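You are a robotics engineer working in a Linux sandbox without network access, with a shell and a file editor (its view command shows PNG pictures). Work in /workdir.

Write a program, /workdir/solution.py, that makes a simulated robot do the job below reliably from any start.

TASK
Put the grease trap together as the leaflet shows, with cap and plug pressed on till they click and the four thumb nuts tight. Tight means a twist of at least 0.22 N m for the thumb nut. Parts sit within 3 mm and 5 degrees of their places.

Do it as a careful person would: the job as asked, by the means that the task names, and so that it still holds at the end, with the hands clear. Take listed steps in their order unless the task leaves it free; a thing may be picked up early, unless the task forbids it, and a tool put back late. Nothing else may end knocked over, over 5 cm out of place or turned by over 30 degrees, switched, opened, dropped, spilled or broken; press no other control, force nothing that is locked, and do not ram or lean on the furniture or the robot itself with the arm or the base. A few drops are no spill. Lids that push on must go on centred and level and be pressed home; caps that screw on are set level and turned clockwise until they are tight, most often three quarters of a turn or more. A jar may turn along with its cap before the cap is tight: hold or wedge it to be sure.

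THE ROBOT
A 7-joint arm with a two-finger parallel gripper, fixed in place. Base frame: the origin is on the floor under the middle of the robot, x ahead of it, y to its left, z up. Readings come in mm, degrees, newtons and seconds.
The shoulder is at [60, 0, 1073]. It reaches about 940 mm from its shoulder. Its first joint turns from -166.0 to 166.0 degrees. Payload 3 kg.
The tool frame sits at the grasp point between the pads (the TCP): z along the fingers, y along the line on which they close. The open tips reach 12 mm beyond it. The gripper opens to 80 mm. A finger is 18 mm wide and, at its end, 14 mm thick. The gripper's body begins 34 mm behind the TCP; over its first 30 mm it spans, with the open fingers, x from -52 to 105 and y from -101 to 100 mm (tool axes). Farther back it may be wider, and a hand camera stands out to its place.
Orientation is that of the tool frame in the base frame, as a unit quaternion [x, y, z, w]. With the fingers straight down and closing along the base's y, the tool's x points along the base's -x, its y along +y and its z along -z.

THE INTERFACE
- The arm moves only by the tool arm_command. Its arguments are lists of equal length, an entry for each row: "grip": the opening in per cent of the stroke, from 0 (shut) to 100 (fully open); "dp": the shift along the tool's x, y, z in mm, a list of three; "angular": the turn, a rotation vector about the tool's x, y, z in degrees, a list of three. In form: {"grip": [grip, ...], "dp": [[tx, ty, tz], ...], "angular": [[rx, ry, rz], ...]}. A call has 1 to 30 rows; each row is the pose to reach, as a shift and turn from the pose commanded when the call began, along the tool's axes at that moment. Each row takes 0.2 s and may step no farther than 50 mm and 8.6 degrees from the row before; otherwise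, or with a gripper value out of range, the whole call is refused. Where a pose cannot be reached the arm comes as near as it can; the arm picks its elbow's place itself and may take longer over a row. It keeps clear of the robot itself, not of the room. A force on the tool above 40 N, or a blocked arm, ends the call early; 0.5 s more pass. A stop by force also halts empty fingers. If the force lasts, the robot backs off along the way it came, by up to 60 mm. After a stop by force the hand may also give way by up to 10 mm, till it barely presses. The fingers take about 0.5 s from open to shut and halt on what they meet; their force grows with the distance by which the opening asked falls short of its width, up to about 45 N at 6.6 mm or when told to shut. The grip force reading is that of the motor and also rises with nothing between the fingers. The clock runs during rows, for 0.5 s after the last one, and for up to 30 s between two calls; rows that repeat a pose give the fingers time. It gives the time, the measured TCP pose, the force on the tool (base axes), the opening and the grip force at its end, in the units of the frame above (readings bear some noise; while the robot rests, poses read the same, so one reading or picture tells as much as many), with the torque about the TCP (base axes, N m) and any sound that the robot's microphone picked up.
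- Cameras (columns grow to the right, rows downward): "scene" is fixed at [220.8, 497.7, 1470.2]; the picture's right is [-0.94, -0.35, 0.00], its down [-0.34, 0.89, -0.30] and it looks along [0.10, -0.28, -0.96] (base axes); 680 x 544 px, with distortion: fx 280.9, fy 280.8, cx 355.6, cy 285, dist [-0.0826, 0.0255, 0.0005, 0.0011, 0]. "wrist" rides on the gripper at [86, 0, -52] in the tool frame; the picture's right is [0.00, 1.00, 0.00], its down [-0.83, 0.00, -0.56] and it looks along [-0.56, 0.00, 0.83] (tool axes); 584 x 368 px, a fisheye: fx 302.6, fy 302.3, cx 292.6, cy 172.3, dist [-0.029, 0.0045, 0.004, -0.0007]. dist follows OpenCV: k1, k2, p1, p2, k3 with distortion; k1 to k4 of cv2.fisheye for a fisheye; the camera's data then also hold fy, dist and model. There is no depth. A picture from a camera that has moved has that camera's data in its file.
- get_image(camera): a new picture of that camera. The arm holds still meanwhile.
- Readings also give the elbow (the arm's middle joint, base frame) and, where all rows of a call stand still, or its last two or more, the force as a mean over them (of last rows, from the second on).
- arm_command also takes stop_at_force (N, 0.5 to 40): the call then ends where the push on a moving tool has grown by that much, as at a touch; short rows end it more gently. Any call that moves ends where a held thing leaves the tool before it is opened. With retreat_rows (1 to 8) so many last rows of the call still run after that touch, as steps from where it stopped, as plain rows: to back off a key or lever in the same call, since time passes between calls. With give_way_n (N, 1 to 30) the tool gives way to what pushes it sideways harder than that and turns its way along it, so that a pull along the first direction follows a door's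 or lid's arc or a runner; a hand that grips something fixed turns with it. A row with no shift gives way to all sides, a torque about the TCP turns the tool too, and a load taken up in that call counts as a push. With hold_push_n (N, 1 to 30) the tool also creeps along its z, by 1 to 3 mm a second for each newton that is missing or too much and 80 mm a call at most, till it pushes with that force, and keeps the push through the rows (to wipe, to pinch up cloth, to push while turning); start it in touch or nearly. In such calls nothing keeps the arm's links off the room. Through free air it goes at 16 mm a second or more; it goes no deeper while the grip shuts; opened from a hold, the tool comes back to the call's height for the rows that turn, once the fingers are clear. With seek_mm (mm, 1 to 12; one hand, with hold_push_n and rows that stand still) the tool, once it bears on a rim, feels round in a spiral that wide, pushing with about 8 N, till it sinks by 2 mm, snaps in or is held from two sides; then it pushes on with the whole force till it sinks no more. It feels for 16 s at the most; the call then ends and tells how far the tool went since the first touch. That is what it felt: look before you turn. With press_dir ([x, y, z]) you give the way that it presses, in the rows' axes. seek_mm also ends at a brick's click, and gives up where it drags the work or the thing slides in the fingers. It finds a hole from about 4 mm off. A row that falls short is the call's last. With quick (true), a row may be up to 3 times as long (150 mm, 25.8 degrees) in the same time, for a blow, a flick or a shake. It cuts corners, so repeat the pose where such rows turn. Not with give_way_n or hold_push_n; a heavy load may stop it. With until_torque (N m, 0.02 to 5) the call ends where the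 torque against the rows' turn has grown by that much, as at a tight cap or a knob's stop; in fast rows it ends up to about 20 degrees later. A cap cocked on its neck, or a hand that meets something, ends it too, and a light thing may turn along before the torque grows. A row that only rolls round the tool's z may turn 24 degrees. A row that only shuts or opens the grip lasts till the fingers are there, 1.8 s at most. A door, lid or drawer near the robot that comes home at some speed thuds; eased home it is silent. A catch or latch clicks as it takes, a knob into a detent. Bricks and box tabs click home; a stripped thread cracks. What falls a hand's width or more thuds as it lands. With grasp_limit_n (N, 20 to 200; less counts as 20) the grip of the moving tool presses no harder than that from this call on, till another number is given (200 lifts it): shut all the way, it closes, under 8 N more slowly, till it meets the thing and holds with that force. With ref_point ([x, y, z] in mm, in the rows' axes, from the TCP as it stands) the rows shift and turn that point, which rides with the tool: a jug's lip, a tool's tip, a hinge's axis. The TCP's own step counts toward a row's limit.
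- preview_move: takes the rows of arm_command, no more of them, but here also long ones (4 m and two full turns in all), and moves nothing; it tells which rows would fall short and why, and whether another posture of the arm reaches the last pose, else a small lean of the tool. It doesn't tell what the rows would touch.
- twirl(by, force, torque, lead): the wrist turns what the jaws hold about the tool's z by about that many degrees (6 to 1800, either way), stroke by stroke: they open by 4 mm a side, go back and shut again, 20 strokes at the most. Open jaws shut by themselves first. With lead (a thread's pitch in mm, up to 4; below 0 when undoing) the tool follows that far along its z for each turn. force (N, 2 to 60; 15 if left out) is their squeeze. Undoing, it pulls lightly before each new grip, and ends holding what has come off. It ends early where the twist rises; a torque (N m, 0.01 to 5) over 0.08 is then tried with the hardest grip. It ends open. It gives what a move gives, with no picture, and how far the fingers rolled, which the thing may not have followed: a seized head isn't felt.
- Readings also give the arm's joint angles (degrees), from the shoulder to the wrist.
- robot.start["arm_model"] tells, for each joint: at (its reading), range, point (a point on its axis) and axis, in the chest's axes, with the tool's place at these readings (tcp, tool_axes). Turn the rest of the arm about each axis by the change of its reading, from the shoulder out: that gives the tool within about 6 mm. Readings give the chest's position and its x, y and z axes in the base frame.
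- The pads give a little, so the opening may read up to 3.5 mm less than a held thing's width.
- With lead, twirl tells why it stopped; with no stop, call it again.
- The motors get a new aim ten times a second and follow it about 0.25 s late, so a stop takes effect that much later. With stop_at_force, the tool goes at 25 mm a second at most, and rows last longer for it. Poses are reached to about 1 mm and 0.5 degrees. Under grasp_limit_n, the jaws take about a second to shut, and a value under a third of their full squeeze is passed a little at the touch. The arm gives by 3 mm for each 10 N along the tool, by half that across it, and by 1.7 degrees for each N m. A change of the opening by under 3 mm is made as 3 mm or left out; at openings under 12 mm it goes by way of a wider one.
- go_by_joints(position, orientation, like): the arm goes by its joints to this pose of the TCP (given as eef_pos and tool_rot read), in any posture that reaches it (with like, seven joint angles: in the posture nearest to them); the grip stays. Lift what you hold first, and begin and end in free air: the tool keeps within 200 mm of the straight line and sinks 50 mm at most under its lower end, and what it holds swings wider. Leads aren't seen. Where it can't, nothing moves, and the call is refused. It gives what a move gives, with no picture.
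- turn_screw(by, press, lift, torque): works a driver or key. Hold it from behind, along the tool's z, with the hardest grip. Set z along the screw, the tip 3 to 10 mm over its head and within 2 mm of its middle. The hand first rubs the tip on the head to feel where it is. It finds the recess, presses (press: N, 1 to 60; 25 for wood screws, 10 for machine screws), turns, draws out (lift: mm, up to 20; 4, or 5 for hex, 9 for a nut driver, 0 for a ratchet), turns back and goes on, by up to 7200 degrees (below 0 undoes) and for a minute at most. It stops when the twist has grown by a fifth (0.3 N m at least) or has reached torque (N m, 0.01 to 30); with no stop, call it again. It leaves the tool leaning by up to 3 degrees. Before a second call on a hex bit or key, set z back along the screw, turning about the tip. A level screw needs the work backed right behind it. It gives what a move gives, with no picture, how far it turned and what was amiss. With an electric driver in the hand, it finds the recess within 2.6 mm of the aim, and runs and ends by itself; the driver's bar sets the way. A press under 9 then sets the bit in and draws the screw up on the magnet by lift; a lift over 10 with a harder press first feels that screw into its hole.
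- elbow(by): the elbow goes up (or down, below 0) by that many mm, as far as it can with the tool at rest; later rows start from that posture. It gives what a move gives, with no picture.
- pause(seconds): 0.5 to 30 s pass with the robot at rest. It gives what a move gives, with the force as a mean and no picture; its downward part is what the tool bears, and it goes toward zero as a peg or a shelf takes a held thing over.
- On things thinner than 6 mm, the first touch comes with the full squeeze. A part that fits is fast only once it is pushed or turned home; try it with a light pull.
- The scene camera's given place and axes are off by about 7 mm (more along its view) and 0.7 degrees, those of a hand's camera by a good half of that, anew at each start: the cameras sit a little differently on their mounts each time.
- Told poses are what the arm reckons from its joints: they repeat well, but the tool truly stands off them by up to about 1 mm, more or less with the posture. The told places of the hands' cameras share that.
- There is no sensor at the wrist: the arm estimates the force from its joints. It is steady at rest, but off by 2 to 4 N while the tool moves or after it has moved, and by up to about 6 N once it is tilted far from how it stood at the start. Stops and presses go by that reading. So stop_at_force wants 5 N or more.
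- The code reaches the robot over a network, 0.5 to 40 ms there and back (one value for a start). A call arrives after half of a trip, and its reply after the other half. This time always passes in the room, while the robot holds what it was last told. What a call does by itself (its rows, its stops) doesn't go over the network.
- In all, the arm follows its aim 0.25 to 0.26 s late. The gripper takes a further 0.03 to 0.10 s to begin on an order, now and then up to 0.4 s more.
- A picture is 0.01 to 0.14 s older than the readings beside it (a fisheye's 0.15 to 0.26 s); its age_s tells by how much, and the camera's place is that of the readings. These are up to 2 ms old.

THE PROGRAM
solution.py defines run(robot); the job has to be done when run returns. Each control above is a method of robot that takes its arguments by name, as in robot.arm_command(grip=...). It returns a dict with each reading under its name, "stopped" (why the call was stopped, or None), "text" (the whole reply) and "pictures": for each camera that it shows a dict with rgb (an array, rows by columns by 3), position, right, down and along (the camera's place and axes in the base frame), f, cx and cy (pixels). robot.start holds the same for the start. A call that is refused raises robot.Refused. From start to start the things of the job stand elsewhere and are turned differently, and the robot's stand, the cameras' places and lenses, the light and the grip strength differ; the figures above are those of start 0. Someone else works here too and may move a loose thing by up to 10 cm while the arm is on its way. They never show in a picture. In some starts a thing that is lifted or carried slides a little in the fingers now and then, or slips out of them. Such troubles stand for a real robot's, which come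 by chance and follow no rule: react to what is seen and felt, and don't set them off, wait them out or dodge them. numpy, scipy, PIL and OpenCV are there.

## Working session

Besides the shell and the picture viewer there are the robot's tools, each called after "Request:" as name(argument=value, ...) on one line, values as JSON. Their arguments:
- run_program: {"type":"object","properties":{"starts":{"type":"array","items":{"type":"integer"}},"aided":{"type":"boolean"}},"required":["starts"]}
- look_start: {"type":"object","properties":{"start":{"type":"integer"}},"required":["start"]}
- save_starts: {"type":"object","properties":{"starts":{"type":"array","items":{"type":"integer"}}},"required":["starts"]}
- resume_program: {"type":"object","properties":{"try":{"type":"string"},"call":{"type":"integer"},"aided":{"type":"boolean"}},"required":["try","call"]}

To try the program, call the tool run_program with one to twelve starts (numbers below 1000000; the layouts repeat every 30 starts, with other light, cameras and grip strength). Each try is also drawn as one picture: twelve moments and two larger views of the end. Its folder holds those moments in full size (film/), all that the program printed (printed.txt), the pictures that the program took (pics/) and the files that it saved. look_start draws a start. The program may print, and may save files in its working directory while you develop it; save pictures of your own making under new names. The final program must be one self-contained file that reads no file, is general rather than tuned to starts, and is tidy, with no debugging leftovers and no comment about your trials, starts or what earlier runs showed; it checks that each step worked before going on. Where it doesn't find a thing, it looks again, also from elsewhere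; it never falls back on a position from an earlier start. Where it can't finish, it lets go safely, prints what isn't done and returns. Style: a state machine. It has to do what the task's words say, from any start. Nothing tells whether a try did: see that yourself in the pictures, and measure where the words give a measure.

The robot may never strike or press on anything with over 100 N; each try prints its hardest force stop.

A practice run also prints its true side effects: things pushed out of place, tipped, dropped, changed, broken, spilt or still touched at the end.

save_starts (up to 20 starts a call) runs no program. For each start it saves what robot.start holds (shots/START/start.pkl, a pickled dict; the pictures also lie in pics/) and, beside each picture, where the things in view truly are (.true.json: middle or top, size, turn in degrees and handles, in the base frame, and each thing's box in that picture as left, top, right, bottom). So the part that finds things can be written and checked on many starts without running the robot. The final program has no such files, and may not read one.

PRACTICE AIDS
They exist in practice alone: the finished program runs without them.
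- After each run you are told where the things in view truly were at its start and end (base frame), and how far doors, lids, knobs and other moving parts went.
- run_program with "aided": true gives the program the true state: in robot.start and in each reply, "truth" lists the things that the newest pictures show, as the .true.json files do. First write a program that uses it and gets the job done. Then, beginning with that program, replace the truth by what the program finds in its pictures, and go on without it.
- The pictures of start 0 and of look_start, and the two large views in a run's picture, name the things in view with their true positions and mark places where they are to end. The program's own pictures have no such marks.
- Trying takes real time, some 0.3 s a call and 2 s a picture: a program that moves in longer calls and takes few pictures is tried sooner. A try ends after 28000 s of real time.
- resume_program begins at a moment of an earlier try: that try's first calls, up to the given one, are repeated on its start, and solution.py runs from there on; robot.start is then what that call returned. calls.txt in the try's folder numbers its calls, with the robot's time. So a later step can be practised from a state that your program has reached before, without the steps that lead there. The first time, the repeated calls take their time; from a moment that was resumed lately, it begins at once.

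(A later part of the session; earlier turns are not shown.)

```bash
cd /workdir && cat src/f_job.py
```

```text
# ---------------------------------------------------------------- the job

AWKWARD = 8.0                # a washer that would cost more to take is towed to a better place first


class Stuck(Exception):
    """The job can't be taken any further."""


def viewpoints(point, height, back):
    """Poses from which the hand's camera has a point in view, each from another side."""
    poses = []
    for spin in (0, 90, -60, 45, 135, -30, 180):
        ahead = yawed(azimuth(point) + spin)[:, 0]
        pose = drawn_in((at_height(point - back * ahead, height), hand_axes(bearing(ahead))), WRIST_FAR - 10)
        if in_reach(pose) and apart(pose[0], SHOULDER) > 280 and (point - pose[0]) @ ahead > back - 40:
            poses.append(pose)
    return poses or [from_polar([azimuth(point), 300, height, 180, 0, 0])]


class Job:
    """A state machine: each state is a method that does its share and returns the next state."""

    def __init__(self, robot):
        self.robot, self.arm, self.bench = robot, Arm(robot), Bench()
        self.mount = np.zeros(6)
        self.steps = []              # what is still to do
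        self.tries = Counter()
        self.views = []              # the pictures in which the trap, and later the part at hand, was measured
        self.grasp = None
        self.held = None             # the part's pose in the tool's frame, while it is in the hand
        self.yaws = None             # the held part's turns about its seat

    def run(self):
        state = self.survey
        try:
            while state:
                state = self.advance(state)
        except (Stuck, self.robot.Refused) as trouble:
            self.give_up(trouble)

    def advance(self, state):
        try:
            return state()
        except Slipped:
            return self.lost

    @property
    def step(self):
        return self.steps[0]

    @property
    def kind(self):
        return self.steps[0].kind

    def attempt(self, what, limit):
        """Counts the attempts at something within the present step, up to a limit."""
        key = what, *self.steps[:1]
        self.tries[key] += 1
        if self.tries[key] > limit:
            raise Stuck(f"{limit} attempts to {what} have failed")
        return self.tries[key]

    # ---- moving and looking

    def safe_height(self):
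        return OVER_ALL + max(15.0, np.linalg.norm(self.held[0]) if self.held else 0.0)

    def travel(self, pose, exactly=True):
        """Goes to a pose, passing over all that stands on the bench."""
        for extra in (0, 0, 50):
            stopped = self.arm.travel(pose, self.safe_height() + extra)
            if (stopped or not self.held) and self.arm.straighten(self.safe_height() + 55):
                stopped = self.arm.travel(pose, self.safe_height() + extra)
            if not stopped or (stopped == SHORT and not exactly):
                return
        raise Stuck("the arm's way is blocked")

    def look(self):
        picture = self.robot.get_image(camera="wrist")["pictures"]["wrist"]
        return View(picture, self.arm.pose[0], self.arm.opening, self.mount)

    def look_at(self, point, variant=0, height=1040.0, back=70.0):
        poses = viewpoints(point, max(height, self.safe_height()), back)
        poses = [pose for pose in poses if not self.bench.hides(carry(pose, CAMERA_PLACE), point)] or poses
        self.travel(poses[variant % len(poses)], exactly=False)
        return self.hide_held(self.look())

    def hide_held(self, view):
        if self.held:
            view.hide(carry(compose(view.tool, self.held), corners(*self.kind.extent + [[-3], [3]])))
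        return view

    def track_trap(self, view):
        """Corrects the trap's pose from a picture; False if that doesn't show it where it was."""
        edges, rise = (rim_edges, 0.0) if self.bench.wanted(LID) else (lid_edges, LID_Z)
        fit = Fit([view], edges, shifted(self.bench.trap, UP * rise), (2, 2, 0, 0, 0, 0.7), (5, 3, 2))
        if fit.support > 0.6 and fit.shown > 0.12:
            self.bench.trap = shifted(fit.pose, -UP * rise)
            return True
        return False

    def locate_trap(self):
        """Looks at the trap from above, and follows it if it has been moved."""
        for variant in range(6):
            old = self.bench.trap
            view = self.look_at(old[0], variant, 1060.0 + 40 * (variant > 0))
            kind, z = (TRAP, TABLE) if self.bench.wanted(LID) else (LID, TABLE + LID_Z)
            for (place, axes), score in sightings(kind, view, z, 0.0 if self.steps else 6.0):
                if score > 0.6 and apart(place, old[0]) < 170:
                    self.bench.trap = standing(*place[:2], wrap(bearing(axes[:, 0]), bearing(old[1][:, 0]) - 90, 180))
                    if not self.steps:
                        return
                    break
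            if self.track_trap(view) and apart(self.bench.trap[0], old[0]) < 5:
                return
        raise Stuck("the trap isn't to be seen")

    def measure(self, thing):
        """Looks at a loose thing from two sides; False if it isn't there."""
        self.views = [self.look_at(thing.middle, 2 * thing.visits + side) for side in (0, 1)]
        for view in self.views:
            self.bench.note(view)
        return thing.confirm(self.views, thing.kind in self.bench.astray) and thing in self.bench.things

    def measure_held(self, view):
        """Corrects the part's pose in the hand from a picture; False if it has slid too far to tell."""
        expected = compose(view.tool, self.held)
        if self.kind in (CAP, PLUG, WASHER, NUT):
            fit = Fit([view], hub_edges if self.kind is NUT else self.kind.edges, expected, (3, 1, 0, 0, 0, 0), (8, 5, 2.5))
            return fit.support > 0.35 and -1.2 < fit.change[0] < 3.2 and abs(fit.change[1]) < 2.5
        freedom = (4, 4, 4, 3, 3, 3) if self.kind is LID or self.grasp.roll else (4, 1, 4, 1, 4, 1)
        for tip, sag in [(t, s) for s in (0, 6) for t in (0, 4, -4, 9, -9)]:
            guess = compose(view.tool, compose((np.array([0.0, 0.0, sag]), turn([0, tip, 0])), self.held))
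            fit = Fit([view], self.kind.edges, guess, freedom, (10, 6, 4, 2.5))
            if fit.support > 0.68:
                self.held = compose(inverse(view.tool), fit.pose)
                return True
        return False

    def shows_seated(self, view, step):
        target = step.target(self.bench.trap)
        fit = fit_part(step.kind, [view], target, 1.0, 3.0)
        return fit.support > (0.3 if step.kind in PLATES else 0.48) and np.linalg.norm(fit.pose[0] - target[0]) < 3.5

    def in_place(self, step):
        """Whether a picture from one of several sides shows a step's part on its seat."""
        for variant in range(3):
            view = self.look_at(step.target(self.bench.trap)[0], variant, 1010.0, 30.0)
            if step.kind is not LID and not self.track_trap(view):
                self.locate_trap()
            elif self.shows_seated(view, step):
                return True
        return False

    def over_seat(self):
        return compose(self.arm.pose, self.held)[0][2] - TABLE - self.step.seat[2]

    def let_go(self):
        if self.held:
            self.bench.last_foot = compose(self.arm.pose, self.held)[0]
        self.arm.least_opening, self.held, self.yaws = 0.0, None, None
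        self.arm.send([self.arm.pose])
        self.arm.grip(self.kind.width + JAW_PLAY)

    def rise(self, by):
        self.arm.line(drawn_in(shifted(self.arm.aim, UP * by)), 10)

    def withdraw(self, grasp):
        self.arm.along([pose for pose in grasp.way_out() if pose[0][2] > self.arm.aim[0][2]] or [self.arm.aim], 20)

    # ---- states: getting to know the bench

    def survey(self):
        """Looks round for the trap's rim, from farther out if the near views leave a doubt."""
        least = 0.85 - 0.1 * self.attempt("find the trap", 3)
        self.views, seen = [], []
        for angle, radius in [(a, 370) for a in (100, 70, 40, 10, -20)] + [(a, 560) for a in (-10, 20, 50, 80)]:
            self.travel(from_polar([angle, radius, 1080, 0, 0, 0]), exactly=False)
            self.views.append(self.look())
            seen += sightings(TRAP, self.views[-1], TABLE, 6.0)
            pose, score = max(seen, key=lambda sighting: sighting[1], default=(None, 0.0))
            if len(self.views) >= 5 and score > least:
                self.bench.trap = standing(*pose[0][:2], bearing(pose[1][:, 0]))
                return self.calibrate
        return self.survey

    def calibrate(self):
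        """Finds the camera's error and the trap's pose together, from views all round the empty trap."""
        self.attempt("measure the trap", 4)
        centre, views = self.bench.trap[0], []
        for spin, back, height in ((90, 60, 1060), (-90, 60, 1060), (0, 60, 1060), (0, 0, 965)):
            ahead = yawed(azimuth(centre) + spin)[:, 0]
            pose = at_height(centre - back * ahead, height), hand_axes(bearing(ahead))
            self.travel(drawn_in(pose, WRIST_FAR - 4), exactly=False)
            views.append(self.look())
        rough = Fit(views, rim_edges, self.bench.trap, (9, 9, 0, 0, 0, 3), (14, 9, 6, 4, 3), np.zeros(6))
        ends = [spun(rough.pose, angle) for angle in (0, 180)]
        socket = ring(20.7, [SOCKET[2]], SOCKET)
        blue = [np.mean([np.nan_to_num(view.read("is blue", carry(end, socket)[None])) for view in views]) for end in ends]
        fit = Fit(views, empty_trap_edges, ends[np.argmax(blue)], (9, 9, 0, 0, 0, 3), (10, 6, 4, 3, 2), np.zeros(6))
        if np.ptp(blue) < 0.15 or min(map(fit.support_in, views)) < 0.5:
            with suppress(Stuck):
                self.locate_trap()
                return self.calibrate
            return self.survey
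        self.mount, self.bench.trap = fit.change[6:], fit.pose
        for view in self.views + views[:3]:
            view.remount(self.mount)
            self.bench.note(view)
        self.steps = leaflet(self.bench.trap)
        return self.find

    def search(self):
        """Looks over the bench, place by place, till a new part of the wanted kind shows, upright or not."""
        bench, variant = self.bench, self.attempt("search for it", 3) - 1
        bench.astray.add(self.kind)
        places = [from_polar([azimuth(bench.trap[0]) + a, r, TABLE, 0, 0, 0])[0] for r in (400, 620, 800) for a in (-50, -25, 0, 22, 44)]
        places += list(carry(bench.trap, [(0, 0, LID_Z), (210, 0, 0), (-210, 0, 0), (0, 160, 0), (0, -160, 0)]))
        while places:
            places.sort(key=lambda place: apart(place, self.arm.pose[0]))
            bench.note(self.look_at(places.pop(0), variant))
            if any(thing.belief > SURE and not thing.visits for thing in bench.ranked(self.kind)):
                return self.find
        for thing in bench.things:
            thing.visits = 0
        return self.find

    def gather(self):
        """While the pipe is still loose: has it tow out any washer that lies too far behind the trap for the hand."""
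        bench = self.bench
        if self.attempt("gather the washers", 4) == 1:
            for side in (-100, 100):
                bench.note(self.look_at(bench.trap[0] + yawed(azimuth(bench.trap[0])) @ [180, side, 0]))
        for washer in bench.found(WASHER) if self.tries["gather the washers", self.step] < 4 else []:
            far = apart(washer.middle, SHOULDER) > 760
            if far and self.measure(washer) and awkwardness(bench, washer) > AWKWARD:
                self.steps.insert(0, Step(PIPE, tuple(carry(inverse(bench.trap), washer.pose[0] + 3 * UP)), tows=washer))
                break
        return self.bring if self.held else self.find

    # ---- states: fetching a part

    def find(self):
        """Picks one of the wanted parts, those on the lid first and fallen ones last, and plans how to take it."""
        fresh = [thing for thing in self.bench.ranked(self.kind) if thing.visits < 4]
        things = [thing for thing in fresh[:self.bench.wanted(self.kind)] if thing.belief > SURE]
        if not things and (not fresh or self.attempt("follow a faint sighting", 18) % 6 == 1):
            return self.search
        self.attempt("find it", 30)
        things = [t for t in things if t.level >= ON_LID] or [t for t in things if not t.fallen] or things or fresh[:1]
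        choice = plan_grasp(self.step, self.bench, things) if len(things) > 1 else None
        thing = choice.thing if choice else things[0]
        self.grasp = plan_grasp(self.step, self.bench, [thing]) if self.measure(thing) else None
        return self.approach if self.grasp else self.find

    def approach(self):
        """Goes down to just over the part, and looks whether it is still there."""
        thing, way = self.grasp.thing, self.grasp.way_out(HOVER)
        self.arm.gap = self.kind.width + JAW_PLAY
        self.travel(way[-1], exactly=False)
        if self.arm.along(way[::-1], 12, stop_at_force=12):
            return self.back_off
        view, play = self.look(), float(tilt(thing.pose) > 0.1)
        fit = fit_part(self.kind, [view] + (self.views if self.kind in PLATES else []), thing.pose, 5.0, 2 * play, 5 * play)
        if fit.support_in(view) < 0.5 or apart(fit.pose[0], thing.pose[0]) > 7:
            return self.back_off
        thing.pose = fit.pose
        return self.take

    def take(self):
        arm, grasp, kind = self.arm, self.grasp, self.kind
        way, skew = grasp.way_out(0.0, HOVER), np.sin(np.radians(grasp.roll))
        if arm.along(way[::-1], 4, stop_at_force=10):
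            return self.back_off
        arm.grip(0.0)
        askew = abs(skew) + (0.0 if grasp.thing.fallen else np.sin(np.radians(tilt(grasp.thing.pose))))
        if not max(kind.width - 5, kind.width / 2) < arm.opening < kind.width + 2.5 + 25 * askew:
            self.let_go()
            return self.back_off
        arm.least_opening, arm.sounds = kind.width / 2, ""
        place, axes = grasp.held()
        self.held = place - (arm.pose[0] - way[0][0]) @ way[0][1] * [1, 0, 1], axes
        self.bench.taken(grasp.thing)
        # Jaws that lean sideways tilt a plate; the hand yields by as much, so that its stand stays where it is.
        give = -kind.hold * skew * (kind in PLATES) * at_height(way[0][1][:, 1], 0.0)
        way, rest = ([drawn_in(shifted(pose, give)) for pose in part] for part in (way, grasp.way_out(HOVER)))
        if arm.along(way, 5, stop_at_force=25) not in (None, SHORT):
            return self.leave
        stopped = arm.along(rest, 25)
        return self.set_down if grasp.aside or stopped not in (None, SHORT) else self.bring

    def leave(self):
        """The part doesn't come free: lowers it again, and lets go."""
        self.arm.line(self.grasp.pose(), 3, stop_at_force=10)
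        self.let_go()
        self.attempt("lift it", 3)
        self.bench.things.append(self.grasp.thing)
        return self.back_off

    def back_off(self):
        self.grasp.thing.failed.append(self.grasp.pose())
        self.bench.astray.add(self.kind)
        self.withdraw(self.grasp)
        return self.find if self.bench.possible(self.grasp.thing) else self.retake

    def set_down(self):
        """Stands the part on the bench, to take it afresh."""
        self.stand_on_bench()
        self.attempt("get a good hold of it", 8)
        self.locate_trap()
        return self.find

    def lower(self, plan):
        """Lowers the held part as planned till it touches; False if the arm doesn't get there."""
        arm, kind = self.arm, self.kind
        if kind.period:
            way = [compose(pose, compose(plan.held(), inverse(self.held))) for pose in plan.way_out()]
        else:
            lowest = carry(compose(plan.pose(), self.held), kind.body)[:, 2].min()
            way = [shifted(pose, UP * (plan.thing.level - lowest)) for pose in plan.way_out()]
        way = [drawn_in(pose) for pose in way]
        if arm.aim[0][2] > way[-1][0][2] - 5 or apart(arm.aim[0], way[0][0]) > 100:
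            self.travel(way[-1], exactly=False)
        way = [pose for pose in way[::-1] if pose[0][2] <= arm.aim[0][2] + 1] or [arm.aim]
        stopped = (arm.along(way[:-2] or [arm.aim], 12, stop_at_force=10)
                   or arm.along(way[-2:] + [shifted(way[-1], -UP * 4)], 3, stop_at_force=7))
        return stopped != SHORT or arm.pose[0][2] < way[-1][0][2] + 8

    def stand_on_bench(self):
        for _ in range(4):
            kind, plan = self.kind, plan_set_down(self.bench, self.grasp)
            plan.thing.failed.append(plan.pose())
            if self.lower(plan):
                middle = middle_of(kind, compose(self.arm.pose, self.held))
                self.let_go()
                pose = plan.thing.pose if kind.period else standing(*middle[:2], z=plan.thing.level)
                self.bench.things.append(Thing(kind, pose, 1.5))
                return self.withdraw(plan)
        raise Stuck("there is no place to put it down")

    def lost(self):
        """The part has slipped out of the fingers: it may have fallen onto its seat, or onto the bench."""
        where = self.arm.pose[0]
        self.let_go()
        self.attempt("keep hold of it", 5)
        self.step.thread = None
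        self.bench.astray.add(self.kind)
        if apart(where, self.grasp.thing.pose[0]) < 90:
            self.withdraw(self.grasp)
        self.bench.note(self.look_at(at_height(where, TABLE), height=1080.0))
        if apart(where, self.step.target(self.bench.trap)[0]) > (190 if self.kind.period else 70):
            return self.find
        return self.retake if self.step.early or self.step.tows else self.check

    def retake(self):
        """Takes hold again of a part that has stopped short of its place or askew; if it isn't there, it has fallen off."""
        count, step, bench = self.attempt("fit it", 4), self.step, self.bench
        if step.kind is not LID:
            with suppress(Stuck):
                self.locate_trap()
        target = step.target(bench.trap)
        self.views = [self.look_at(target[0], side, 1040.0, 30.0) for side in (0, 1)]
        fit = best_of(seat_fits(step.kind, self.views, target, np.arange(0, step.hover, 11)))
        bench.astray.add(step.kind)
        for view in self.views:
            bench.note(view)
        if fit.support < 0.55:
            return self.find
        bench.things.append(Thing(step.kind, fit.pose, 1.5))
        self.grasp = plan_grasp(step, bench, bench.things[-1:])
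        if self.grasp and step.kind.lobes and count == 2:    # only on the bench does it show whether it is upside down
            self.grasp.aside = True
        return self.approach if self.grasp else self.find

    # ---- states: fitting a part

    def hand(self, over):
        return hand_at(self.step, self.bench.trap, self.held, self.yaws[0], over)

    def can_place(self):
        cost, self.yaws = plan_placing(self.step, self.bench, self.held, None if self.yaws is None else self.yaws[0])
        return cost < 100

    def bring(self):
        """Holds the part over its seat, and looks at how it sits in the hand and where the trap is."""
        if not self.can_place():
            return self.set_down
        self.travel(drawn_in(self.hand(self.step.hover)))
        view = self.look()
        may_retake = self.kind not in PLATES and self.tries["get a good hold of it", self.step] < 4
        if not self.measure_held(view) and may_retake:
            return self.set_down
        if self.kind is not LID and not self.step.tows and not self.track_trap(self.hide_held(view)):
            self.locate_trap()
        if self.kind is NUT and not (self.shows_seated(view, self.washer_step()) or self.in_place(self.washer_step())):
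            return self.step_back
        if not self.can_place():
            return self.set_down
        hover = drawn_in(self.hand(self.step.hover))
        if apart(hover[0], self.arm.aim[0]) > 12 or angle_between(hover, self.arm.aim) > 8:
            self.travel(hover)
        self.arm.line(hover, 4)
        return self.tow if self.step.tows else self.insert

    def washer_step(self):
        return next(step for step in self.bench.done if step.kind is WASHER and step.seat[:2] == self.step.seat[:2])

    def step_back(self):
        """The washer has left the nut's stud: puts the nut down, to fit the washer again first."""
        self.stand_on_bench()
        self.attempt("keep its washer on the stud", 3)
        self.steps.insert(0, self.washer_step())
        self.bench.done.remove(self.step)
        return self.retake

    def tow(self):
        """Feels the pipe down over the washer, and draws that along."""
        arm, washer, start = self.arm, self.step.tows, self.hand(0.0)
        route = plan_towing(self.bench, washer, start, self.held)
        arm.line(shifted(start, UP * 14), 12, stop_at_force=10)
        for offset in [0 * UP] + [yawed(angle + 18 * r)[:, 0] * r for r in (1.8, 3.4) for angle in range(0, 360, 60)]:
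            arm.along([shifted(start, offset + UP * 11), shifted(start, offset - UP)], 2, stop_at_force=6)
            if self.over_seat() < 2.5:
                arm.along([shifted(pose, offset) for pose in route], 8, stop_at_force=12)
                washer.pose = standing(*compose(arm.pose, self.held)[0][:2])
                break
            arm.line(shifted(arm.aim, UP * 5), 3)
        self.rise(30)
        self.steps.pop(0)
        self.yaws = None
        return self.gather

    def seated(self):
        """Whether the held part is down; a plate that has slid in the fingers gets there sooner than expected."""
        play = 22.0 if self.kind in PLATES else {NUT: 1.6, CAP: 3.0, PLUG: 3.0}.get(self.kind, 5.0)
        return self.over_seat() < self.step.early + play

    def push_down(self, force):
        if not self.seated():
            self.arm.line(shifted(self.arm.aim, UP * (self.step.early - 4 - self.over_seat())), 3, stop_at_force=force)

    def insert(self):
        step, arm = self.step, self.arm
        arm.along([self.hand(step.hover - 10), self.hand(step.early - 4)], 3, stop_at_force=8)
        self.push_down(8)
        if not self.seated():
            arm.send([arm.aim] * 5, hold_push_n=8, seek_mm=4, press_dir=(-UP @ arm.aim[1]).tolist())
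            self.push_down(6)
        if self.kind in PLATES and not self.seated() and self.over_seat() < 105:
            arm.grip(self.kind.width + JAW_PLAY)    # a plate that is askew in its guides comes straight when it is let go
            arm.grip(0.0)
            self.push_down(8)
        if self.kind is NUT:
            return self.screw if 4.5 < self.over_seat() < 11.5 else self.draw_out
        return self.release if self.seated() else self.draw_out

    def draw_out(self):
        self.rise(self.step.hover - self.over_seat())
        count = self.attempt("seat it", 6)
        if self.kind is LID or (self.kind not in PLATES and count % 2 == 0):
            return self.set_down
        self.locate_trap()
        return self.bring

    def release(self):
        self.let_go()
        self.rise(30)
        return self.press if self.kind in PRESSED else self.check

    def press(self):
        """Pushes the part home with the finger tips, harder each time; a cap or a plug has to click."""
        arm, gap = self.arm, 14.0 if self.kind is PIPE else 0.0
        home = plan_press(self.step, self.bench, gap)
        above = drawn_in(shifted(home, UP * (self.step.early + 10)))
        pushes = (lambda: arm.along([shifted(home, -UP * 14)], 1.2, stop_at_force=30),
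                  lambda: arm.send([arm.aim] * 15, hold_push_n=30),
                  lambda: arm.send([shifted(home, -UP * 18)] * 2))
        arm.gap = gap
        self.travel(above)
        for push in pushes:
            arm.along([shifted(home, UP * (self.step.early + 3))], 4, stop_at_force=10)
            push()
            down = arm.pose[0][2] - home[0][2] < 2.5
            arm.line(above, 8)
            if down and (self.kind is PIPE or "snap" in arm.sounds or "click" in arm.sounds):
                return self.check
        return self.retake

    def check(self):
        """Looks whether the part is in its place; the nuts are come back to till all have passed their inspection."""
        step, bench = self.step, self.bench
        if not self.in_place(step):
            return self.tighten if step.thread else self.retake
        self.steps.pop(0)
        bench.done += [] if step in bench.done else [step]
        if step.thread:
            step.thread.offset = np.clip(step.thread.foot - step.target(bench.trap)[0], -2.5, 2.5)
            self.steps += [other for other in bench.done if other.thread and other not in self.steps]
        return self.go_on

    def go_on(self):
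        for thing in self.bench.things:
            thing.visits = 0
        if not self.steps:
            return self.finish
        if self.step.thread:
            return self.inspect if self.step.thread.tight else self.tighten
        return self.gather if self.kind is PIPE else self.find

    # ---- states: the nuts

    def screw(self):
        """Runs the nut down loosely. None is tightened before all hold their washers, which the strain can throw off."""
        step, (place, axes) = self.step, self.step.target(self.bench.trap)
        step.thread, step.grasp = Thread(self.arm, self.held, bearing(axes[:, 0]) + self.yaws, place[2]), self.grasp
        return self.release if step.thread.run_down(LOOSE_RUN) else self.unscrew

    def grip_nut(self):
        """Takes hold again of a nut on its stud; False if it isn't to be seen there, or the jaws don't get round it."""
        arm, nut = self.arm, self.step.thread
        self.attempt("turn it", 12)
        if not self.in_place(self.step):
            return False
        arm.gap = NUT.width + JAW_PLAY
        nut.foot, nut.angle = at_height(self.step.target(self.bench.trap)[0] + nut.offset, nut.foot[2]), nut.first
        self.travel(drawn_in(shifted(nut.hand(nut.first), UP * 30)))
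        if not arm.line(nut.hand(nut.first), 4, stop_at_force=10):
            arm.grip(0.0)
        return abs(arm.opening - NUT.width) < 5

    def tighten(self):
        """One round makes all the nuts snug, the next makes them tight."""
        turned = self.grip_nut() and self.step.thread.turn_on()
        self.let_go()
        self.rise(30)
        return self.check if turned else self.tighten

    def inspect(self):
        """Looks under a tight nut from three sides: a washer that has been thrown up hides the foot of its hub."""
        for variant in range(3):
            view = self.look_at(self.step.target(self.bench.trap)[0], variant, 980.0, 80.0)
            self.track_trap(view)
            fit = Fit([view], hub_edges, self.step.target(self.bench.trap), (1.5, 1.5, 1, 0, 0, 0), (4, 2.5))
            if fit.shown > 0.8 and fit.support < 0.7:
                self.attempt("get its washer to lie under it", 3)
                return self.unscrew
        self.steps.pop(0)
        return self.go_on

    def unscrew(self):
        """Takes a nut off its stud again, so that it can be set on afresh."""
        step, nut = self.step, self.step.thread
        if not self.held and not self.grip_nut():
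            self.let_go()
            self.rise(30)
            return self.unscrew
        if not nut.undo():
            self.let_go()
            raise Stuck("a nut doesn't come off its stud")
        self.held, self.grasp, self.arm.least_opening, step.thread = nut.held, step.grasp, NUT.width / 2, None
        self.bench.done = [other for other in self.bench.done if other is not step]
        return self.draw_out

    # ---- states: the end

    def finish(self):
        self.clear_hand()
        print("The grease trap is together.")

    def clear_hand(self):
        self.rise(max(1080 - self.arm.aim[0][2], 0.0))

    def give_up(self, trouble):
        with suppress(Stuck, Slipped, self.robot.Refused):
            if self.held:
                self.stand_on_bench()
        self.arm.grip(min(self.arm.opening + JAW_PLAY, STROKE))
        self.clear_hand()
        left = [("tighten and check the " if step.thread else "fit the ") + step.kind.name for step in self.steps if not step.tows]
        print(f"Not finished: {trouble}. Still to do: {', '.join(left) or 'everything'}.")


def run(robot):
    Job(robot).run()
```

```bash
cd /workdir && cat src/e_plan.py
```

```text
# ---------------------------------------------------------------- the leaflet


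@dataclass(eq=False)
class Step:
    kind: Kind
    seat: tuple              # where the part's foot belongs, in the trap's frame
    yaw: float = 0.0
    early: float = 0.0       # how far over its seat the part may stand before it is pressed or screwed home
    lean: float = 0.0        # how far it may be tilted on its way in
    tows: object = None      # the washer, if the pipe only serves to tow one
    thread: object = None    # how far a nut has been run down, once it is on its stud
    grasp: object = None     # how that nut was taken

    @property
    def hover(self):
        """How far over its seat the part is clear of the whole trap."""
        return STUD_Z + 19 - self.seat[2]

    def target(self, trap, yaw=0.0):
        return compose(trap, (np.array(self.seat, float), yawed(self.yaw + yaw)))


def leaflet(trap):
    """The steps in their order. The studs go crosswise, the farthest first, while there is most choice of parts."""
    studs = np.array(sorted(STUDS, key=lambda stud: -apart(carry(trap, (*stud, 0)), SHOULDER)))[[0, 3, 1, 2]]
    return [Step(SCREEN, (-46.3, 0, FLOOR_Z), 90), Step(WEIR, (6.2, 0, FLOOR_Z), 90), Step(SCUM, (57.8, 0, FLOOR_Z), 90),
            Step(BASKET, (-92.7, 0, LEDGE_Z), 90, lean=6.0), Step(PIPE, (SOCKET[0], 0, FLOOR_Z), early=20.0),
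            Step(CAP, (SOCKET[0], 0, 117.5), early=3.0), Step(LID, (0, 0, LID_Z)), Step(PLUG, (PLUG_X, 0, 151.3), early=1.2),
            *[Step(WASHER, (*stud, 157.0)) for stud in studs], *[Step(NUT, (*stud, 166.0), early=7.3) for stud in studs]]


# ---------------------------------------------------------------- where the loose things are


SURE = 0.35                  # the belief at which a thing counts as found


@dataclass(eq=False)
class Thing:
    kind: Kind
    pose: tuple
    belief: float = 0.0      # grows with each sighting, fades when it should have been seen
    distance: float = 1e4    # from the camera when its pose was measured
    visits: int = 0
    failed: list = field(default_factory=list)    # the hand's poses in grasps that came to nothing

    @property
    def middle(self):
        return middle_of(self.kind, self.pose)

    @property
    def fallen(self):
        return tilt(self.pose) > FALLEN

    @property
    def level(self):
        """The height of what it rests on."""
        return (ON_LID if self.middle[2] > ON_LID else TABLE) if self.fallen else self.pose[0][2]

    def covers(self, points, margin=1.0):
        return np.all(np.abs(carry(inverse(self.pose), points)[..., :2]) < self.kind.extent[1, :2] + margin, axis=-1)

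    def confirm(self, views, astray):
        """Measures its pose in pictures from several sides, upright unless it is astray; False if they don't show it."""
        kind = self.kind
        fit = fit_part(kind, views, standing(*self.middle[:2], z=self.level) if self.fallen else self.pose, 6.0)
        if astray and kind.tilts and fit.support < 0.9:
            lying = fit_fallen(kind, views, self.middle, bearing(self.pose[1][:, 2]), self.level)
            fit = lying if lying.support > max(fit.support + 0.05, 0.55) else fit
            leaning = fit_part(kind, views, fit.pose, 3.0, 4.0, 12.0, (7, 5, 4, 2.5))
            sunk = carry(leaning.pose, kind.body)[:, 2].min() < self.level - 4
            fit = leaning if leaning.support > max(fit.support + 0.15, 0.75) and not sunk else fit
        if astray and kind.period and (fit.support < 0.7 or tilt(self.pose) > 0.1):
            leaning = fit_askew(kind, views, self.pose)
            fit = leaning if tilt(leaning.pose) < FALLEN and leaning.support > fit.support + 0.05 else fit
        self.visits += 1
        if fit.support < 0.5 or fit.shown < 0.3:
            self.belief *= 0.2
            return False
        self.pose, self.belief, self.distance = fit.pose, 1.5, 400.0
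        return True


@dataclass
class Bench:
    trap: tuple = None
    things: list = field(default_factory=list)
    done: list = field(default_factory=list)      # the steps whose parts are fitted
    astray: set = field(default_factory=set)      # the kinds that may have fallen over, or onto the lid
    vacant: list = field(default_factory=list)    # things as they stood before they were taken
    last_foot: np.ndarray = None                  # where the foot was of the part that left the hand last

    def wanted(self, kind):
        return kind.count - sum(step.kind is kind for step in self.done)

    def ranked(self, kind):
        return sorted((thing for thing in self.things if thing.kind is kind), key=lambda thing: -thing.belief)

    def found(self, kind):
        return [thing for thing in self.ranked(kind)[:self.wanted(kind)] if thing.belief > SURE]

    def assembly(self):
        return np.vstack([carry(self.trap, TRAP.body), *(carry(step.target(self.trap), step.kind.body) for step in self.done)])

    def obstacles(self, but=None):
        """Points on all that is in the way, or in the way of taking this thing."""
        loose = [carry(thing.pose, thing.kind.body) for kind in PARTS for thing in self.found(kind) if thing is not but]
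        rack = [carry(thing.pose, RACK) for thing in self.vacant + self.things if thing.kind in PLATES and thing.belief > SURE]
        points = np.vstack([self.assembly(), *loose, *([] if but and but.kind in PLATES else rack)])
        return points[(points[:, 2] > but.level + 1) & ~but.covers(points)] if but in self.things else points

    def hides(self, eye, point):
        """Whether the trap stands between the eye and a point on the bench."""
        heights = np.linspace(point[2], max(ON_LID, point[2]), 8)[:, None]
        sight = carry(inverse(self.trap), point + (eye - point) * (heights - point[2]) / (eye[2] - point[2]))
        return bool(np.all(np.abs(sight[1:, :2]) < (RIM_X + 10, RIM_Y + 10), axis=1).any()
                    or not self.wanted(LID) and np.all(np.abs(sight[-1, :2]) < (LID_X + 10, LID_Y + 10)))

    def in_sight(self, view, thing):
        top = thing.middle + UP * thing.kind.height / 2
        way, length = unit(top - view.eye), np.linalg.norm(top - view.eye)
        if way[2] > -0.6 or not view.shows(view.project(carry(thing.pose, thing.kind.body))).all():
            return False
        offset = self.obstacles(thing) - view.eye
        return not np.any((offset @ way < length) & (np.linalg.norm(np.cross(offset, way), axis=1) < 20))

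    def possible(self, thing):
        """Whether a loose thing can be where it seems to be."""
        offset = np.abs(carry(inverse(self.trap), thing.middle)[:2])
        if thing.level > ON_LID - 5:
            seats = [step.target(self.trap)[0] for step in self.done if step.kind is thing.kind]
            return np.all(offset < (LID_X, LID_Y)) and all(apart(seat, thing.middle) > 15 for seat in seats)
        hosts = [host for kind in (LID, BASKET) for host in self.found(kind) if host is not thing]
        if thing.kind not in PLATES and any(place.covers(thing.middle, 20) for place in self.vacant if place.kind in PLATES):
            return False
        return np.any(offset > (RIM_X, RIM_Y)) and not any(host.belief > 1 and host.covers(thing.middle) for host in hosts)

    def note(self, view):
        """Takes in what a picture shows of the parts that are still wanted."""
        for kind in filter(self.wanted, PARTS):
            astray, seen = kind in self.astray, []
            levels = [kind.foot] + [ON_LID] * (astray and not self.wanted(LID))
            for pose, score in [sighting for z in levels for sighting in sightings(kind, view, z, fallen=astray)]:
                new = Thing(kind, pose)
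                same = [t for t in self.ranked(kind) if np.linalg.norm(t.middle - new.middle) < max(14, kind.size / 3)]
                thing = same[0] if same else new
                self.things += [] if same else [thing]
                thing.belief = min(thing.belief + score - 0.25, 1.5)
                distance = np.linalg.norm(pose[0] - view.eye) / score
                if distance < 1.3 * thing.distance:
                    thing.pose, thing.distance = pose, distance
                seen.append(thing)
            for thing in self.ranked(kind):
                if thing not in seen and self.in_sight(view, thing):
                    thing.belief = 0.5 * thing.belief - 0.05
        self.things = [thing for thing in self.things if thing.belief > 0 and self.possible(thing)]

    def taken(self, thing):
        self.things = [other for other in self.things if np.linalg.norm(other.middle - thing.middle) > 20]
        if thing.level == thing.kind.foot and not thing.fallen:
            self.vacant.append(replace(thing))


# ---------------------------------------------------------------- planning grasps

ROOMY = 12.0                 # clearance beyond which more is no better
OVER_ALL = TABLE + 205.0     # nothing of the job reaches this high
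HOVER = 50.0                 # over a grasp, for the last look
HOPELESS, DETOUR = 300.0, 40.0    # costs: of what can't be done, and of setting a part down on the way
SPINS = np.arange(-95.0, 190.0, 5.0)
JAW_PLAY = 12.0              # how much wider than a part the jaws open for it


def hand_boxes(gap):
    """The gripper, the way that its jaws shut and its camera as boxes (low corner, high corner) in the tool's frame."""
    boxes = [((-26, -103, -126), (26, 103, -34)), ((-52, -19, -98), (105, 19, -39)), ((-33, -35, -110), (33, 35, -45)),
             ((-45, -45, -200), (45, 45, -105)), ((-26, -92, -150), (26, 0, -126))]
    inner = max(gap - JAW_PLAY, 0.0) / 2
    for thick, back, front in ((15, -4, 12), (21, -20, -4), (27, -34, -20)):
        boxes += [((-10, inner, back), (10, gap / 2 + thick, front)), ((-10, -gap / 2 - thick, back), (10, -inner, front))]
    return np.array(boxes, float)


BODY_CORNERS = np.vstack([corners(*box) for box in hand_boxes(0)[:2]])


def box_distance(boxes, pose, points):
    """How far the nearest point is from boxes that stand at a pose; below zero if it is inside."""
    local = carry(inverse(pose), points).T
    beyond = np.abs(local[:, None] - boxes.mean(1).T[..., None]) - np.ptp(boxes, axis=1).T[..., None] / 2
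    deepest = beyond.max(0).min(initial=ROOMY)
    return deepest if deepest < 0 else np.sqrt((np.maximum(beyond, 0) ** 2).sum(0).min(initial=ROOMY ** 2))


def forearm_distance(pose, points):
    """How far the nearest point is from the wrist and the forearm, which stands out to its left."""
    down = pose[1][:, 2]
    back = pose[0] - WRIST_BACK * down
    left = unit(np.cross(down, SHOULDER - back))
    inward = np.cross(left, down)
    wrist = back + WRIST_SIDE * inward
    span = np.linalg.norm(SHOULDER - wrist)
    rise = np.degrees(np.arccos(min((FOREARM ** 2 + span ** 2 - UPPER_ARM ** 2) / (2 * FOREARM * span), 1.0))) + 10
    forearm = turn(left * rise) @ unit(SHOULDER - wrist)
    offset = points[points[:, 2] > min(back[2], wrist[2]) - 110] - wrist
    beside, least = offset @ left, ROOMY
    flat = offset - beside[:, None] * left
    for way, length, right_end, left_end in ((forearm, 200, 20, 138), (-inward, WRIST_SIDE, -56, 56)):
        radial = np.linalg.norm(flat - np.clip(flat @ way, 0, length)[:, None] * way, axis=1) - 54
        beyond = np.array([radial, np.maximum(right_end - beside, beside - left_end)])
        least = np.where(beyond.max(0) < 0, beyond.max(0), np.hypot(*np.maximum(beyond, 0))).min(initial=least)
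    tube = offset - np.clip(offset @ forearm, 120, 380)[:, None] * forearm
    return min(least, np.linalg.norm(tube, axis=1).min(initial=1e3) - 60)


def clearance(poses, gap, points, kind=None, held=None, floor=TABLE):
    """The least distance between the points and the hand, the wrist and what is held, over these poses."""
    boxes = hand_boxes(gap)
    least = min(ROOMY, carry(poses[0], BODY_CORNERS)[:, 2].min() - floor)
    spread = np.hypot(*(points - poses[0][0]).T[:2])
    for pose in poses:
        drift = apart(pose[0], poses[0][0])
        if held:
            part = compose(pose, held)
            near = points[(spread < drift + kind.size + 70) & (points[:, 2] > part[0][2] - 40)]
            least = min(least, box_distance(kind.extent[None], part, near))
        near = points[(spread < drift + 190) & (points[:, 2] > pose[0][2] - 30)]
        least = min(least, box_distance(boxes, pose, near))
        least = min(least, forearm_distance(pose, points))
        if least < -8:
            break
    return least


def crowding(room):
    return (ROOMY - room) ** 2 / 8 + (60.0 if room < 1.5 else 0.0)


def strain(pose):
    """A cost for standing at the end of the arm's reach or of the wrist's turn."""
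    if not in_reach(pose):
        return HOPELESS
    spin = to_polar(pose)[3]
    return 0.3 * max(wrist_distance(pose) - 700, 0.0) + 0.01 * abs(spin - 10) + 0.5 * max(abs(spin - 45) - 145, 0.0)


@dataclass
class Grasp:
    thing: Thing
    turn: float              # the hand's heading, counted from the thing's x if it has one
    pitch: float = 0.0
    roll: float = 0.0
    offset: float = 0.0
    slant: float = 0.0       # 0 if the way in and out is upright, 1 if it runs along the fingers
    swerve: float = 0.0      # how much that way leads to the hand's left
    aside: bool = False      # the thing has to be set down and taken again before it can be fitted

    def pose(self, aligned=False):
        """The hand's pose; aligned leaves out the roll, which the thing follows once it is gripped."""
        thing, kind, lean = self.thing, self.thing.kind, np.radians([self.pitch, self.roll])
        heading = self.turn + (bearing(thing.pose[1][:, 0]) if kind.period else 0.0)
        aim = carry(thing.pose, UP * (kind.waist if thing.fallen else kind.hold)) + yawed(heading)[:, 0] * self.offset
        dip = 12 * np.cos(lean).prod() + np.abs(np.sin(lean)) @ [9.0, (kind.width + JAW_PLAY) / 2 + 15]
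        return (at_height(aim, max(aim[2], thing.level + (2.0 if thing.fallen else kind.floor) + dip)),
                hand_axes(heading, self.pitch, 0.0 if aligned else self.roll))

    def held(self):
        """The thing's pose in the tool's frame. The jaws take out a lean; a round thing counts as turned like the hand."""
        pose, kind = self.thing.pose, self.thing.kind
        if not self.thing.fallen:
            length = pose[1][:, 0] if kind.period else yawed(self.turn)[:, 0]
            across = unit(np.cross(UP, length))
            axes = np.column_stack([length, across, np.cross(length, across)])
            pose = carry(pose, UP * kind.hold) - axes[:, 2] * kind.hold, axes
        return compose(inverse(self.pose(aligned=True)), pose)

    def way_out(self, low=0.0, high=None):
        """The hand's poses from one height over the grasp to another, by default till all is cleared."""
        place, axes = self.pose()
        high = max(OVER_ALL - self.thing.level, HOVER) if high is None else high
        drift = self.slant * (axes[:, 2] / axes[2, 2] - UP) + self.swerve * at_height(axes[:, 1], 0.0)
        return [drawn_in((place + UP * rise + drift * max(rise - 10, 0.0), axes))
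                for rise in np.linspace(low, high, int((high - low) / 18) + 2)]

    def room(self, way, points):
        return clearance(way, self.thing.kind.width + JAW_PLAY, points, self.thing.kind, self.held(), self.thing.level)

    def righting(self):
        """The tilt that is left when the hand's pitch has brought the thing nearest to upright, and that pitch."""
        axis = yawed(-self.turn) @ self.thing.pose[1][:, 2]
        upright = self.pitch + np.degrees(np.arctan2(axis[0], axis[2]))
        pitches = range(-56, 47, 2) if self.thing.kind is PIPE else range(-46, 27, 2)
        return min((abs(wrap(upright - pitch)), pitch) for pitch in pitches)


def hand_at(step, trap, held, yaw, over=0.0):
    """The hand's pose when the part is so far over its seat, tilted no more than the arm's length asks for."""
    place, axes = shifted(step.target(trap, yaw), UP * over)
    for lean in np.arange(0.0, step.lean + 0.1, 0.5):
        pose = compose((place, turn(-lean * yawed(azimuth(place))[:, 1]) @ axes), inverse(held))
        if wrist_distance(pose) < WRIST_FAR - 3:
            break
    return pose


def longest_run(flags):
    best, first = (0, 0), 0
    for k, flag in enumerate(flags):
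        first = first if flag else k + 1
        best = max(best, (first, k + 1), key=lambda run: run[1] - run[0])
    return best


def plan_placing(step, bench, held, earlier=None):
    """The cost of setting a part that is held like this, and the turns about its seat to use, the first one first."""
    kind, seat, points = step.kind, step.target(bench.trap), bench.assembly()
    points = points[points[:, 2] > seat[0][2] + 1]
    yaws = np.arange(0, 360, kind.period) if kind.period else azimuth(seat[0]) + SPINS[::-1] - bearing(seat[1][:, 0])
    costs = np.zeros(len(yaws))
    for k, yaw in enumerate(yaws):
        way = [hand_at(step, bench.trap, held, yaw, step.early + over) for over in (0, 15, 30)]
        cost = max(strain(way[0]), strain(hand_at(step, bench.trap, held, yaw, step.hover)))
        costs[k] = cost + crowding(clearance(way, kind.width + JAW_PLAY, points)) if cost < HOPELESS else cost
    if kind is not NUT:
        best = np.argmin(costs + (0.0 if earlier is None else 0.1 * np.abs(wrap(yaws - earlier))))
        return costs[best], yaws[[best]]
    first, last = longest_run(costs < 40)
    return (np.mean(costs[first:last]) + 300 / (last - first), yaws[first:last]) if last - first > 10 else (HOPELESS, yaws)


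def turns_for(thing):
    """The headings of the hand that a thing's shape leaves open."""
    if thing.kind.period:
        return 0.0, 180.0
    if thing.fallen and tilt(thing.pose) < 150:
        return bearing(thing.pose[1][:, 2]) + np.array([0.0, 180.0])
    return azimuth(thing.pose[0]) + np.arange(-100, 201, 10)


def best_grasp(bench, things, leans, further_cost):
    """The cheapest of the grasps with these leans, (cost, pitch, roll, offset), and a clear way; or None."""
    least, best = HOPELESS, None
    obstacles = {thing: bench.obstacles(thing) for thing in things}
    for lean_cost, *lean in sorted(leans):
        for thing in things if lean_cost < least else []:
            for cost, turn_ in sorted((lean_cost + strain(Grasp(thing, t, *lean).pose()), t) for t in turns_for(thing)):
                grasp = Grasp(thing, turn_, *lean)
                if cost >= least:
                    break
                cost += further_cost(grasp) + 10 * max(1.0 - thing.belief, 0.0)
                cost += 25 * sum(angle_between(grasp.pose(), pose) < 15 for pose in thing.failed)
                bound = cost + crowding(grasp.room([grasp.pose()], obstacles[thing])) if cost < least else cost
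                for slant, swerve in [(s, w) for w in (0, 0.3, -0.3) for s in ((0, 1) if any(lean[:2]) else (0,))]:
                    grasp = Grasp(thing, turn_, *lean, slant, swerve)
                    way = grasp.way_out() if bound < least - 0.5 else []
                    if way and all(wrist_distance(pose) >= WRIST_NEAR for pose in way):
                        total = cost + crowding(grasp.room(way, obstacles[thing])) + 10 * abs(swerve)
                        least, best = (total, grasp) if total < least else (least, best)
    return best


def plan_grasp(step, bench, things):
    """The best way to take one of these things so that it can be set in its place, if need be by way of the bench."""
    kind, known = step.kind, {}
    if things[0].fallen:
        return plan_righting(bench, things[0])

    def placing_cost(grasp):
        key = grasp.pitch, grasp.roll, grasp.offset, grasp.turn if kind.period else 0
        if key not in known:
            own_room = box_distance(hand_boxes(0)[:2], inverse(grasp.held()), kind.body)
            height = grasp.pose()[0][2] - grasp.thing.level
            overlap = kind.height + 12 - height - kind.width / 2 * abs(np.sin(np.radians(grasp.roll)))
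            askew = grasp.roll and not kind.period
            cost = HOPELESS if askew else plan_placing(step, bench, grasp.held())[0]
            aside = not kind.period and cost > DETOUR
            known[key] = crowding(own_room) + (HOPELESS if grasp.roll and overlap < 5 else DETOUR if aside else cost), aside
        return known[key]

    offsets = np.linspace(-kind.leeway, kind.leeway, 7) if kind.leeway else [0.0]
    leans = [(0.5 * abs(p) + 1.5 * abs(r) + 6 * abs(o) / max(kind.leeway, 1), p, r, o)
             for p in range(-44, 45 if step.tows else 29, 4) for r in range(-18, 19, 3) for o in offsets]
    best = best_grasp(bench, [t for t in things if not t.fallen], leans, lambda grasp: placing_cost(grasp)[0])
    return best and replace(best, aside=placing_cost(best)[1])


def plan_righting(bench, thing):
    """The grasp across a fallen part that lets the hand turn it farthest towards upright."""
    if thing.kind is PIPE and bench.last_foot is not None:    # its ends look alike, but it topples away from its foot
        flipped = compose(thing.pose, (UP * PIPE.height, turn([0, 180, 0])))
        thing.pose = min(thing.pose, flipped, key=lambda pose: apart(pose[0], bench.last_foot))
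    leans = [(0.1 * abs(p) + 1.5 * abs(r), p, r, 0.0) for p in range(-46, 27, 4) for r in (0, -6, 6)]
    best = best_grasp(bench, [thing], leans, lambda grasp: grasp.righting()[0] + 0.1 * abs(grasp.righting()[1]))
    return best and replace(best, aside=True)


def narrowness(place, points):
    """A cost for using a place that has come free; those of the large parts lie well within the bench."""
    point = place.pose[0]
    return (crowding(min(np.hypot(*(points - point).T[:2]).min() / 10, ROOMY)) + 6.0 * (place.kind.size < 50)
            + strain((point + UP * 15, hand_axes(azimuth(point)))) / 10)


def plan_set_down(bench, grasp):
    """Where to put down what is held: a round part on the roomiest place that has come free, others where they were."""
    kind, points = grasp.thing.kind, bench.obstacles()
    if kind.period:
        return grasp
    costs = {Thing(kind, standing(*place.pose[0][:2]), 1.0, failed=place.failed): narrowness(place, points)
             for place in bench.vacant if place.kind not in PLATES}
    pitch = grasp.righting()[1] if grasp.thing.fallen else grasp.pitch
    return best_grasp(bench, list(costs), [(0.0, pitch, 0.0, 0.0)], lambda other: costs[other.thing]) or grasp


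def awkwardness(bench, washer):
    """A cost for taking this washer once the lid is on."""
    later = replace(bench, done=leaflet(bench.trap)[:-2 * len(STUDS)], things=bench.things + [washer])
    grasp = best_grasp(later, [washer], [(0.1 * abs(p), p, 0.0, 0.0) for p in (0, 8, 16)], lambda grasp: 0.0)
    return crowding(grasp.room(grasp.way_out(), later.obstacles(washer))) + 0.1 * abs(grasp.pitch) if grasp else HOPELESS


def plan_towing(bench, washer, hand, held):
    """The hand's poses while the pipe draws a washer, in a line or a bow, to a place where it will be easy to take."""
    (start, axes), points = compose(hand, held), bench.obstacles(washer)
    least, best = HOPELESS, [hand]
    for length in range(40, 270, 20):
        for shift in [yawed(azimuth(start) + way)[:, 0] * length for way in range(90, 271, 6)]:
            options = []
            for spin, bow in [(s, b) for s in (0, 20, -20) for b in (0, 0.2, -0.2)]:
                poses = [compose((start + shift * share + np.cross(UP, shift) * bow * np.sin(np.pi * share),
                                  yawed(spin * share) @ axes), inverse(held)) for share in np.linspace(0, 1, length // 15 + 1)]
                cost = length / 40 + 5 * abs(bow) + max(map(strain, poses))
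                room = clearance(poses[::-1], PIPE.width, points, PIPE, held) if cost < least else 0.0
                options.append((cost + crowding(room), poses))
            cost, poses = min(options, key=lambda option: option[0])
            if cost < min(least, 25):
                cost += awkwardness(bench, Thing(WASHER, standing(*(start + shift)[:2]), 1.5))
                least, best = (cost, poses) if cost < least else (least, best)
    return best


def plan_press(step, bench, gap):
    """The hand's pose when its finger tips rest on the part and that is home."""
    top = step.target(bench.trap)[0] + UP * step.kind.height
    points = bench.assembly()
    options = []
    for pitch in (0.0, 4.0, 8.0, 12.0):
        for spin in SPINS[::2]:
            axes = hand_axes(azimuth(top) + spin, pitch)
            pose = top - 12 * axes[:, 2] + UP * 9 * np.sin(np.radians(pitch)), axes
            options.append((pitch + strain(pose) + crowding(clearance([pose], gap, points)), pose))
    return min(options, key=lambda option: option[0])[1]


# ---------------------------------------------------------------- screwing a nut down

THREAD_PITCH = 1.25
LOOSE_RUN, SNUG_RUN = 1750.0, 2130.0    # degrees turned when a nut is well over its washer, and just on it
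FULL_RUN = 2450.0            # by then it has to be down
TIGHT = 0.42                 # N m; well over the 0.22 asked for, as the torque is only estimated


class Thread:
    """Turns a held nut down its stud in strokes, between the first and the last of the given angles."""

    def __init__(self, arm, held, angles, seat_height):
        self.arm, self.held, self.seat_height = arm, held, seat_height
        self.first, self.last = angles[0], angles[-1]
        self.foot, self.angle = at_height(compose(arm.pose, held)[0], seat_height + 6.8), self.first
        self.turned, self.tight = 0.0, False
        self.offset = np.zeros(3)    # from where the stud is seen to where the arm feels it
        self.idle = [arm.twist]      # torque readings while the nut runs freely

    def hand(self, angle):
        """The hand's pose at an angle about the stud; with the jaws shut it follows the thread."""
        fall = 0.0 if self.arm.gap else (self.angle - angle) * THREAD_PITCH / 360
        return compose((at_height(self.foot, max(self.foot[2] - fall, self.seat_height)), yawed(angle)), inverse(self.held))

    def swing(self, angle, step, **options):
        angles = np.linspace(self.angle, angle, int(np.ceil(abs(angle - self.angle) / step)) + 1)[1:]
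        stopped = self.arm.send([self.hand(a) for a in (*angles, angle)], quick=step > 8, **options)
        if stopped:
            angle += wrap(bearing(compose(self.arm.pose, self.held)[1][:, 0]) - angle, -60.0 if angle < self.angle else -300.0)
        self.turned += 0.0 if self.arm.gap else self.angle - angle
        self.foot, self.angle = compose(self.hand(angle), self.held)[0], angle
        if not self.arm.gap and np.hypot(*self.arm.force[:2]) > 4:    # yields, or each stroke would push the trap along
            self.foot = self.foot + np.clip(0.1 * at_height(self.arm.force, 0.0), -1.5, 1.5)
        return stopped

    def regrip(self, angle):
        self.arm.grip(NUT.width + JAW_PLAY)
        self.swing(angle, 22.0)
        self.arm.grip(0.0)

    def load(self):
        return self.arm.twist - np.median(self.idle)

    def stroke(self, most, step, torque):
        """Turns on by so much at most; tells whether the torque has stopped it."""
        if self.angle - self.last < 10:
            self.regrip(self.first)
        return bool(self.swing(max(self.angle - most, self.last), step, until_torque=torque))

    def run_down(self, total):
        """Turns the nut till it has gone round by so much; False if it hasn't taken the thread, or jams on it."""
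        while self.turned < total - 10:
            if self.stroke(total - self.turned, 15.0 if self.turned else 8.0, 0.6):
                if self.proves_tight():
                    return self.turned > LOOSE_RUN - 400
            else:
                self.idle.append(self.arm.twist)
            if compose(self.arm.pose, self.held)[0][2] > self.seat_height + 9.4:
                return False
        return True

    def turn_on(self):
        """One round's share: brings a loose nut down on its washer, or turns a snug one tight."""
        if self.turned < SNUG_RUN - 10:
            return self.run_down(SNUG_RUN)
        while not self.tight and self.turned < FULL_RUN + 700:
            felt = self.stroke(140.0, 5.0, 0.5) or self.load() > 0.2 or self.turned > FULL_RUN
            self.tight = felt and self.proves_tight()
        return self.tight

    def proves_tight(self):
        """Turns on in small steps till the torque is surely high enough, or the pads slip on a tight nut."""
        loads = []
        while len(loads) < 24:
            if self.angle - self.last < (3 if loads else 30):
                self.regrip(self.first)
            self.swing(self.angle - 3, 3.0)
            loads.append(self.load())
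            if len(loads) >= 3 and np.mean(loads[-3:]) > TIGHT:
                return True
            if len(loads) == 5 and np.mean(loads) < 0.1:
                return False
        return np.convolve(loads, np.full(6, 1 / 6), "valid").max() > 0.33

    def undo(self):
        """Turns the nut back till a light pull lifts it; False if it stays on its stud."""
        while self.turned > -900:
            if self.first - self.angle < 10:
                self.regrip(self.last)
            self.swing(self.first, 8.0)
            if self.turned < 10 and self.arm.line(drawn_in(shifted(self.arm.aim, UP * 9)), 1.5, stop_at_force=6) in (None, SHORT):
                return True
        return False
```

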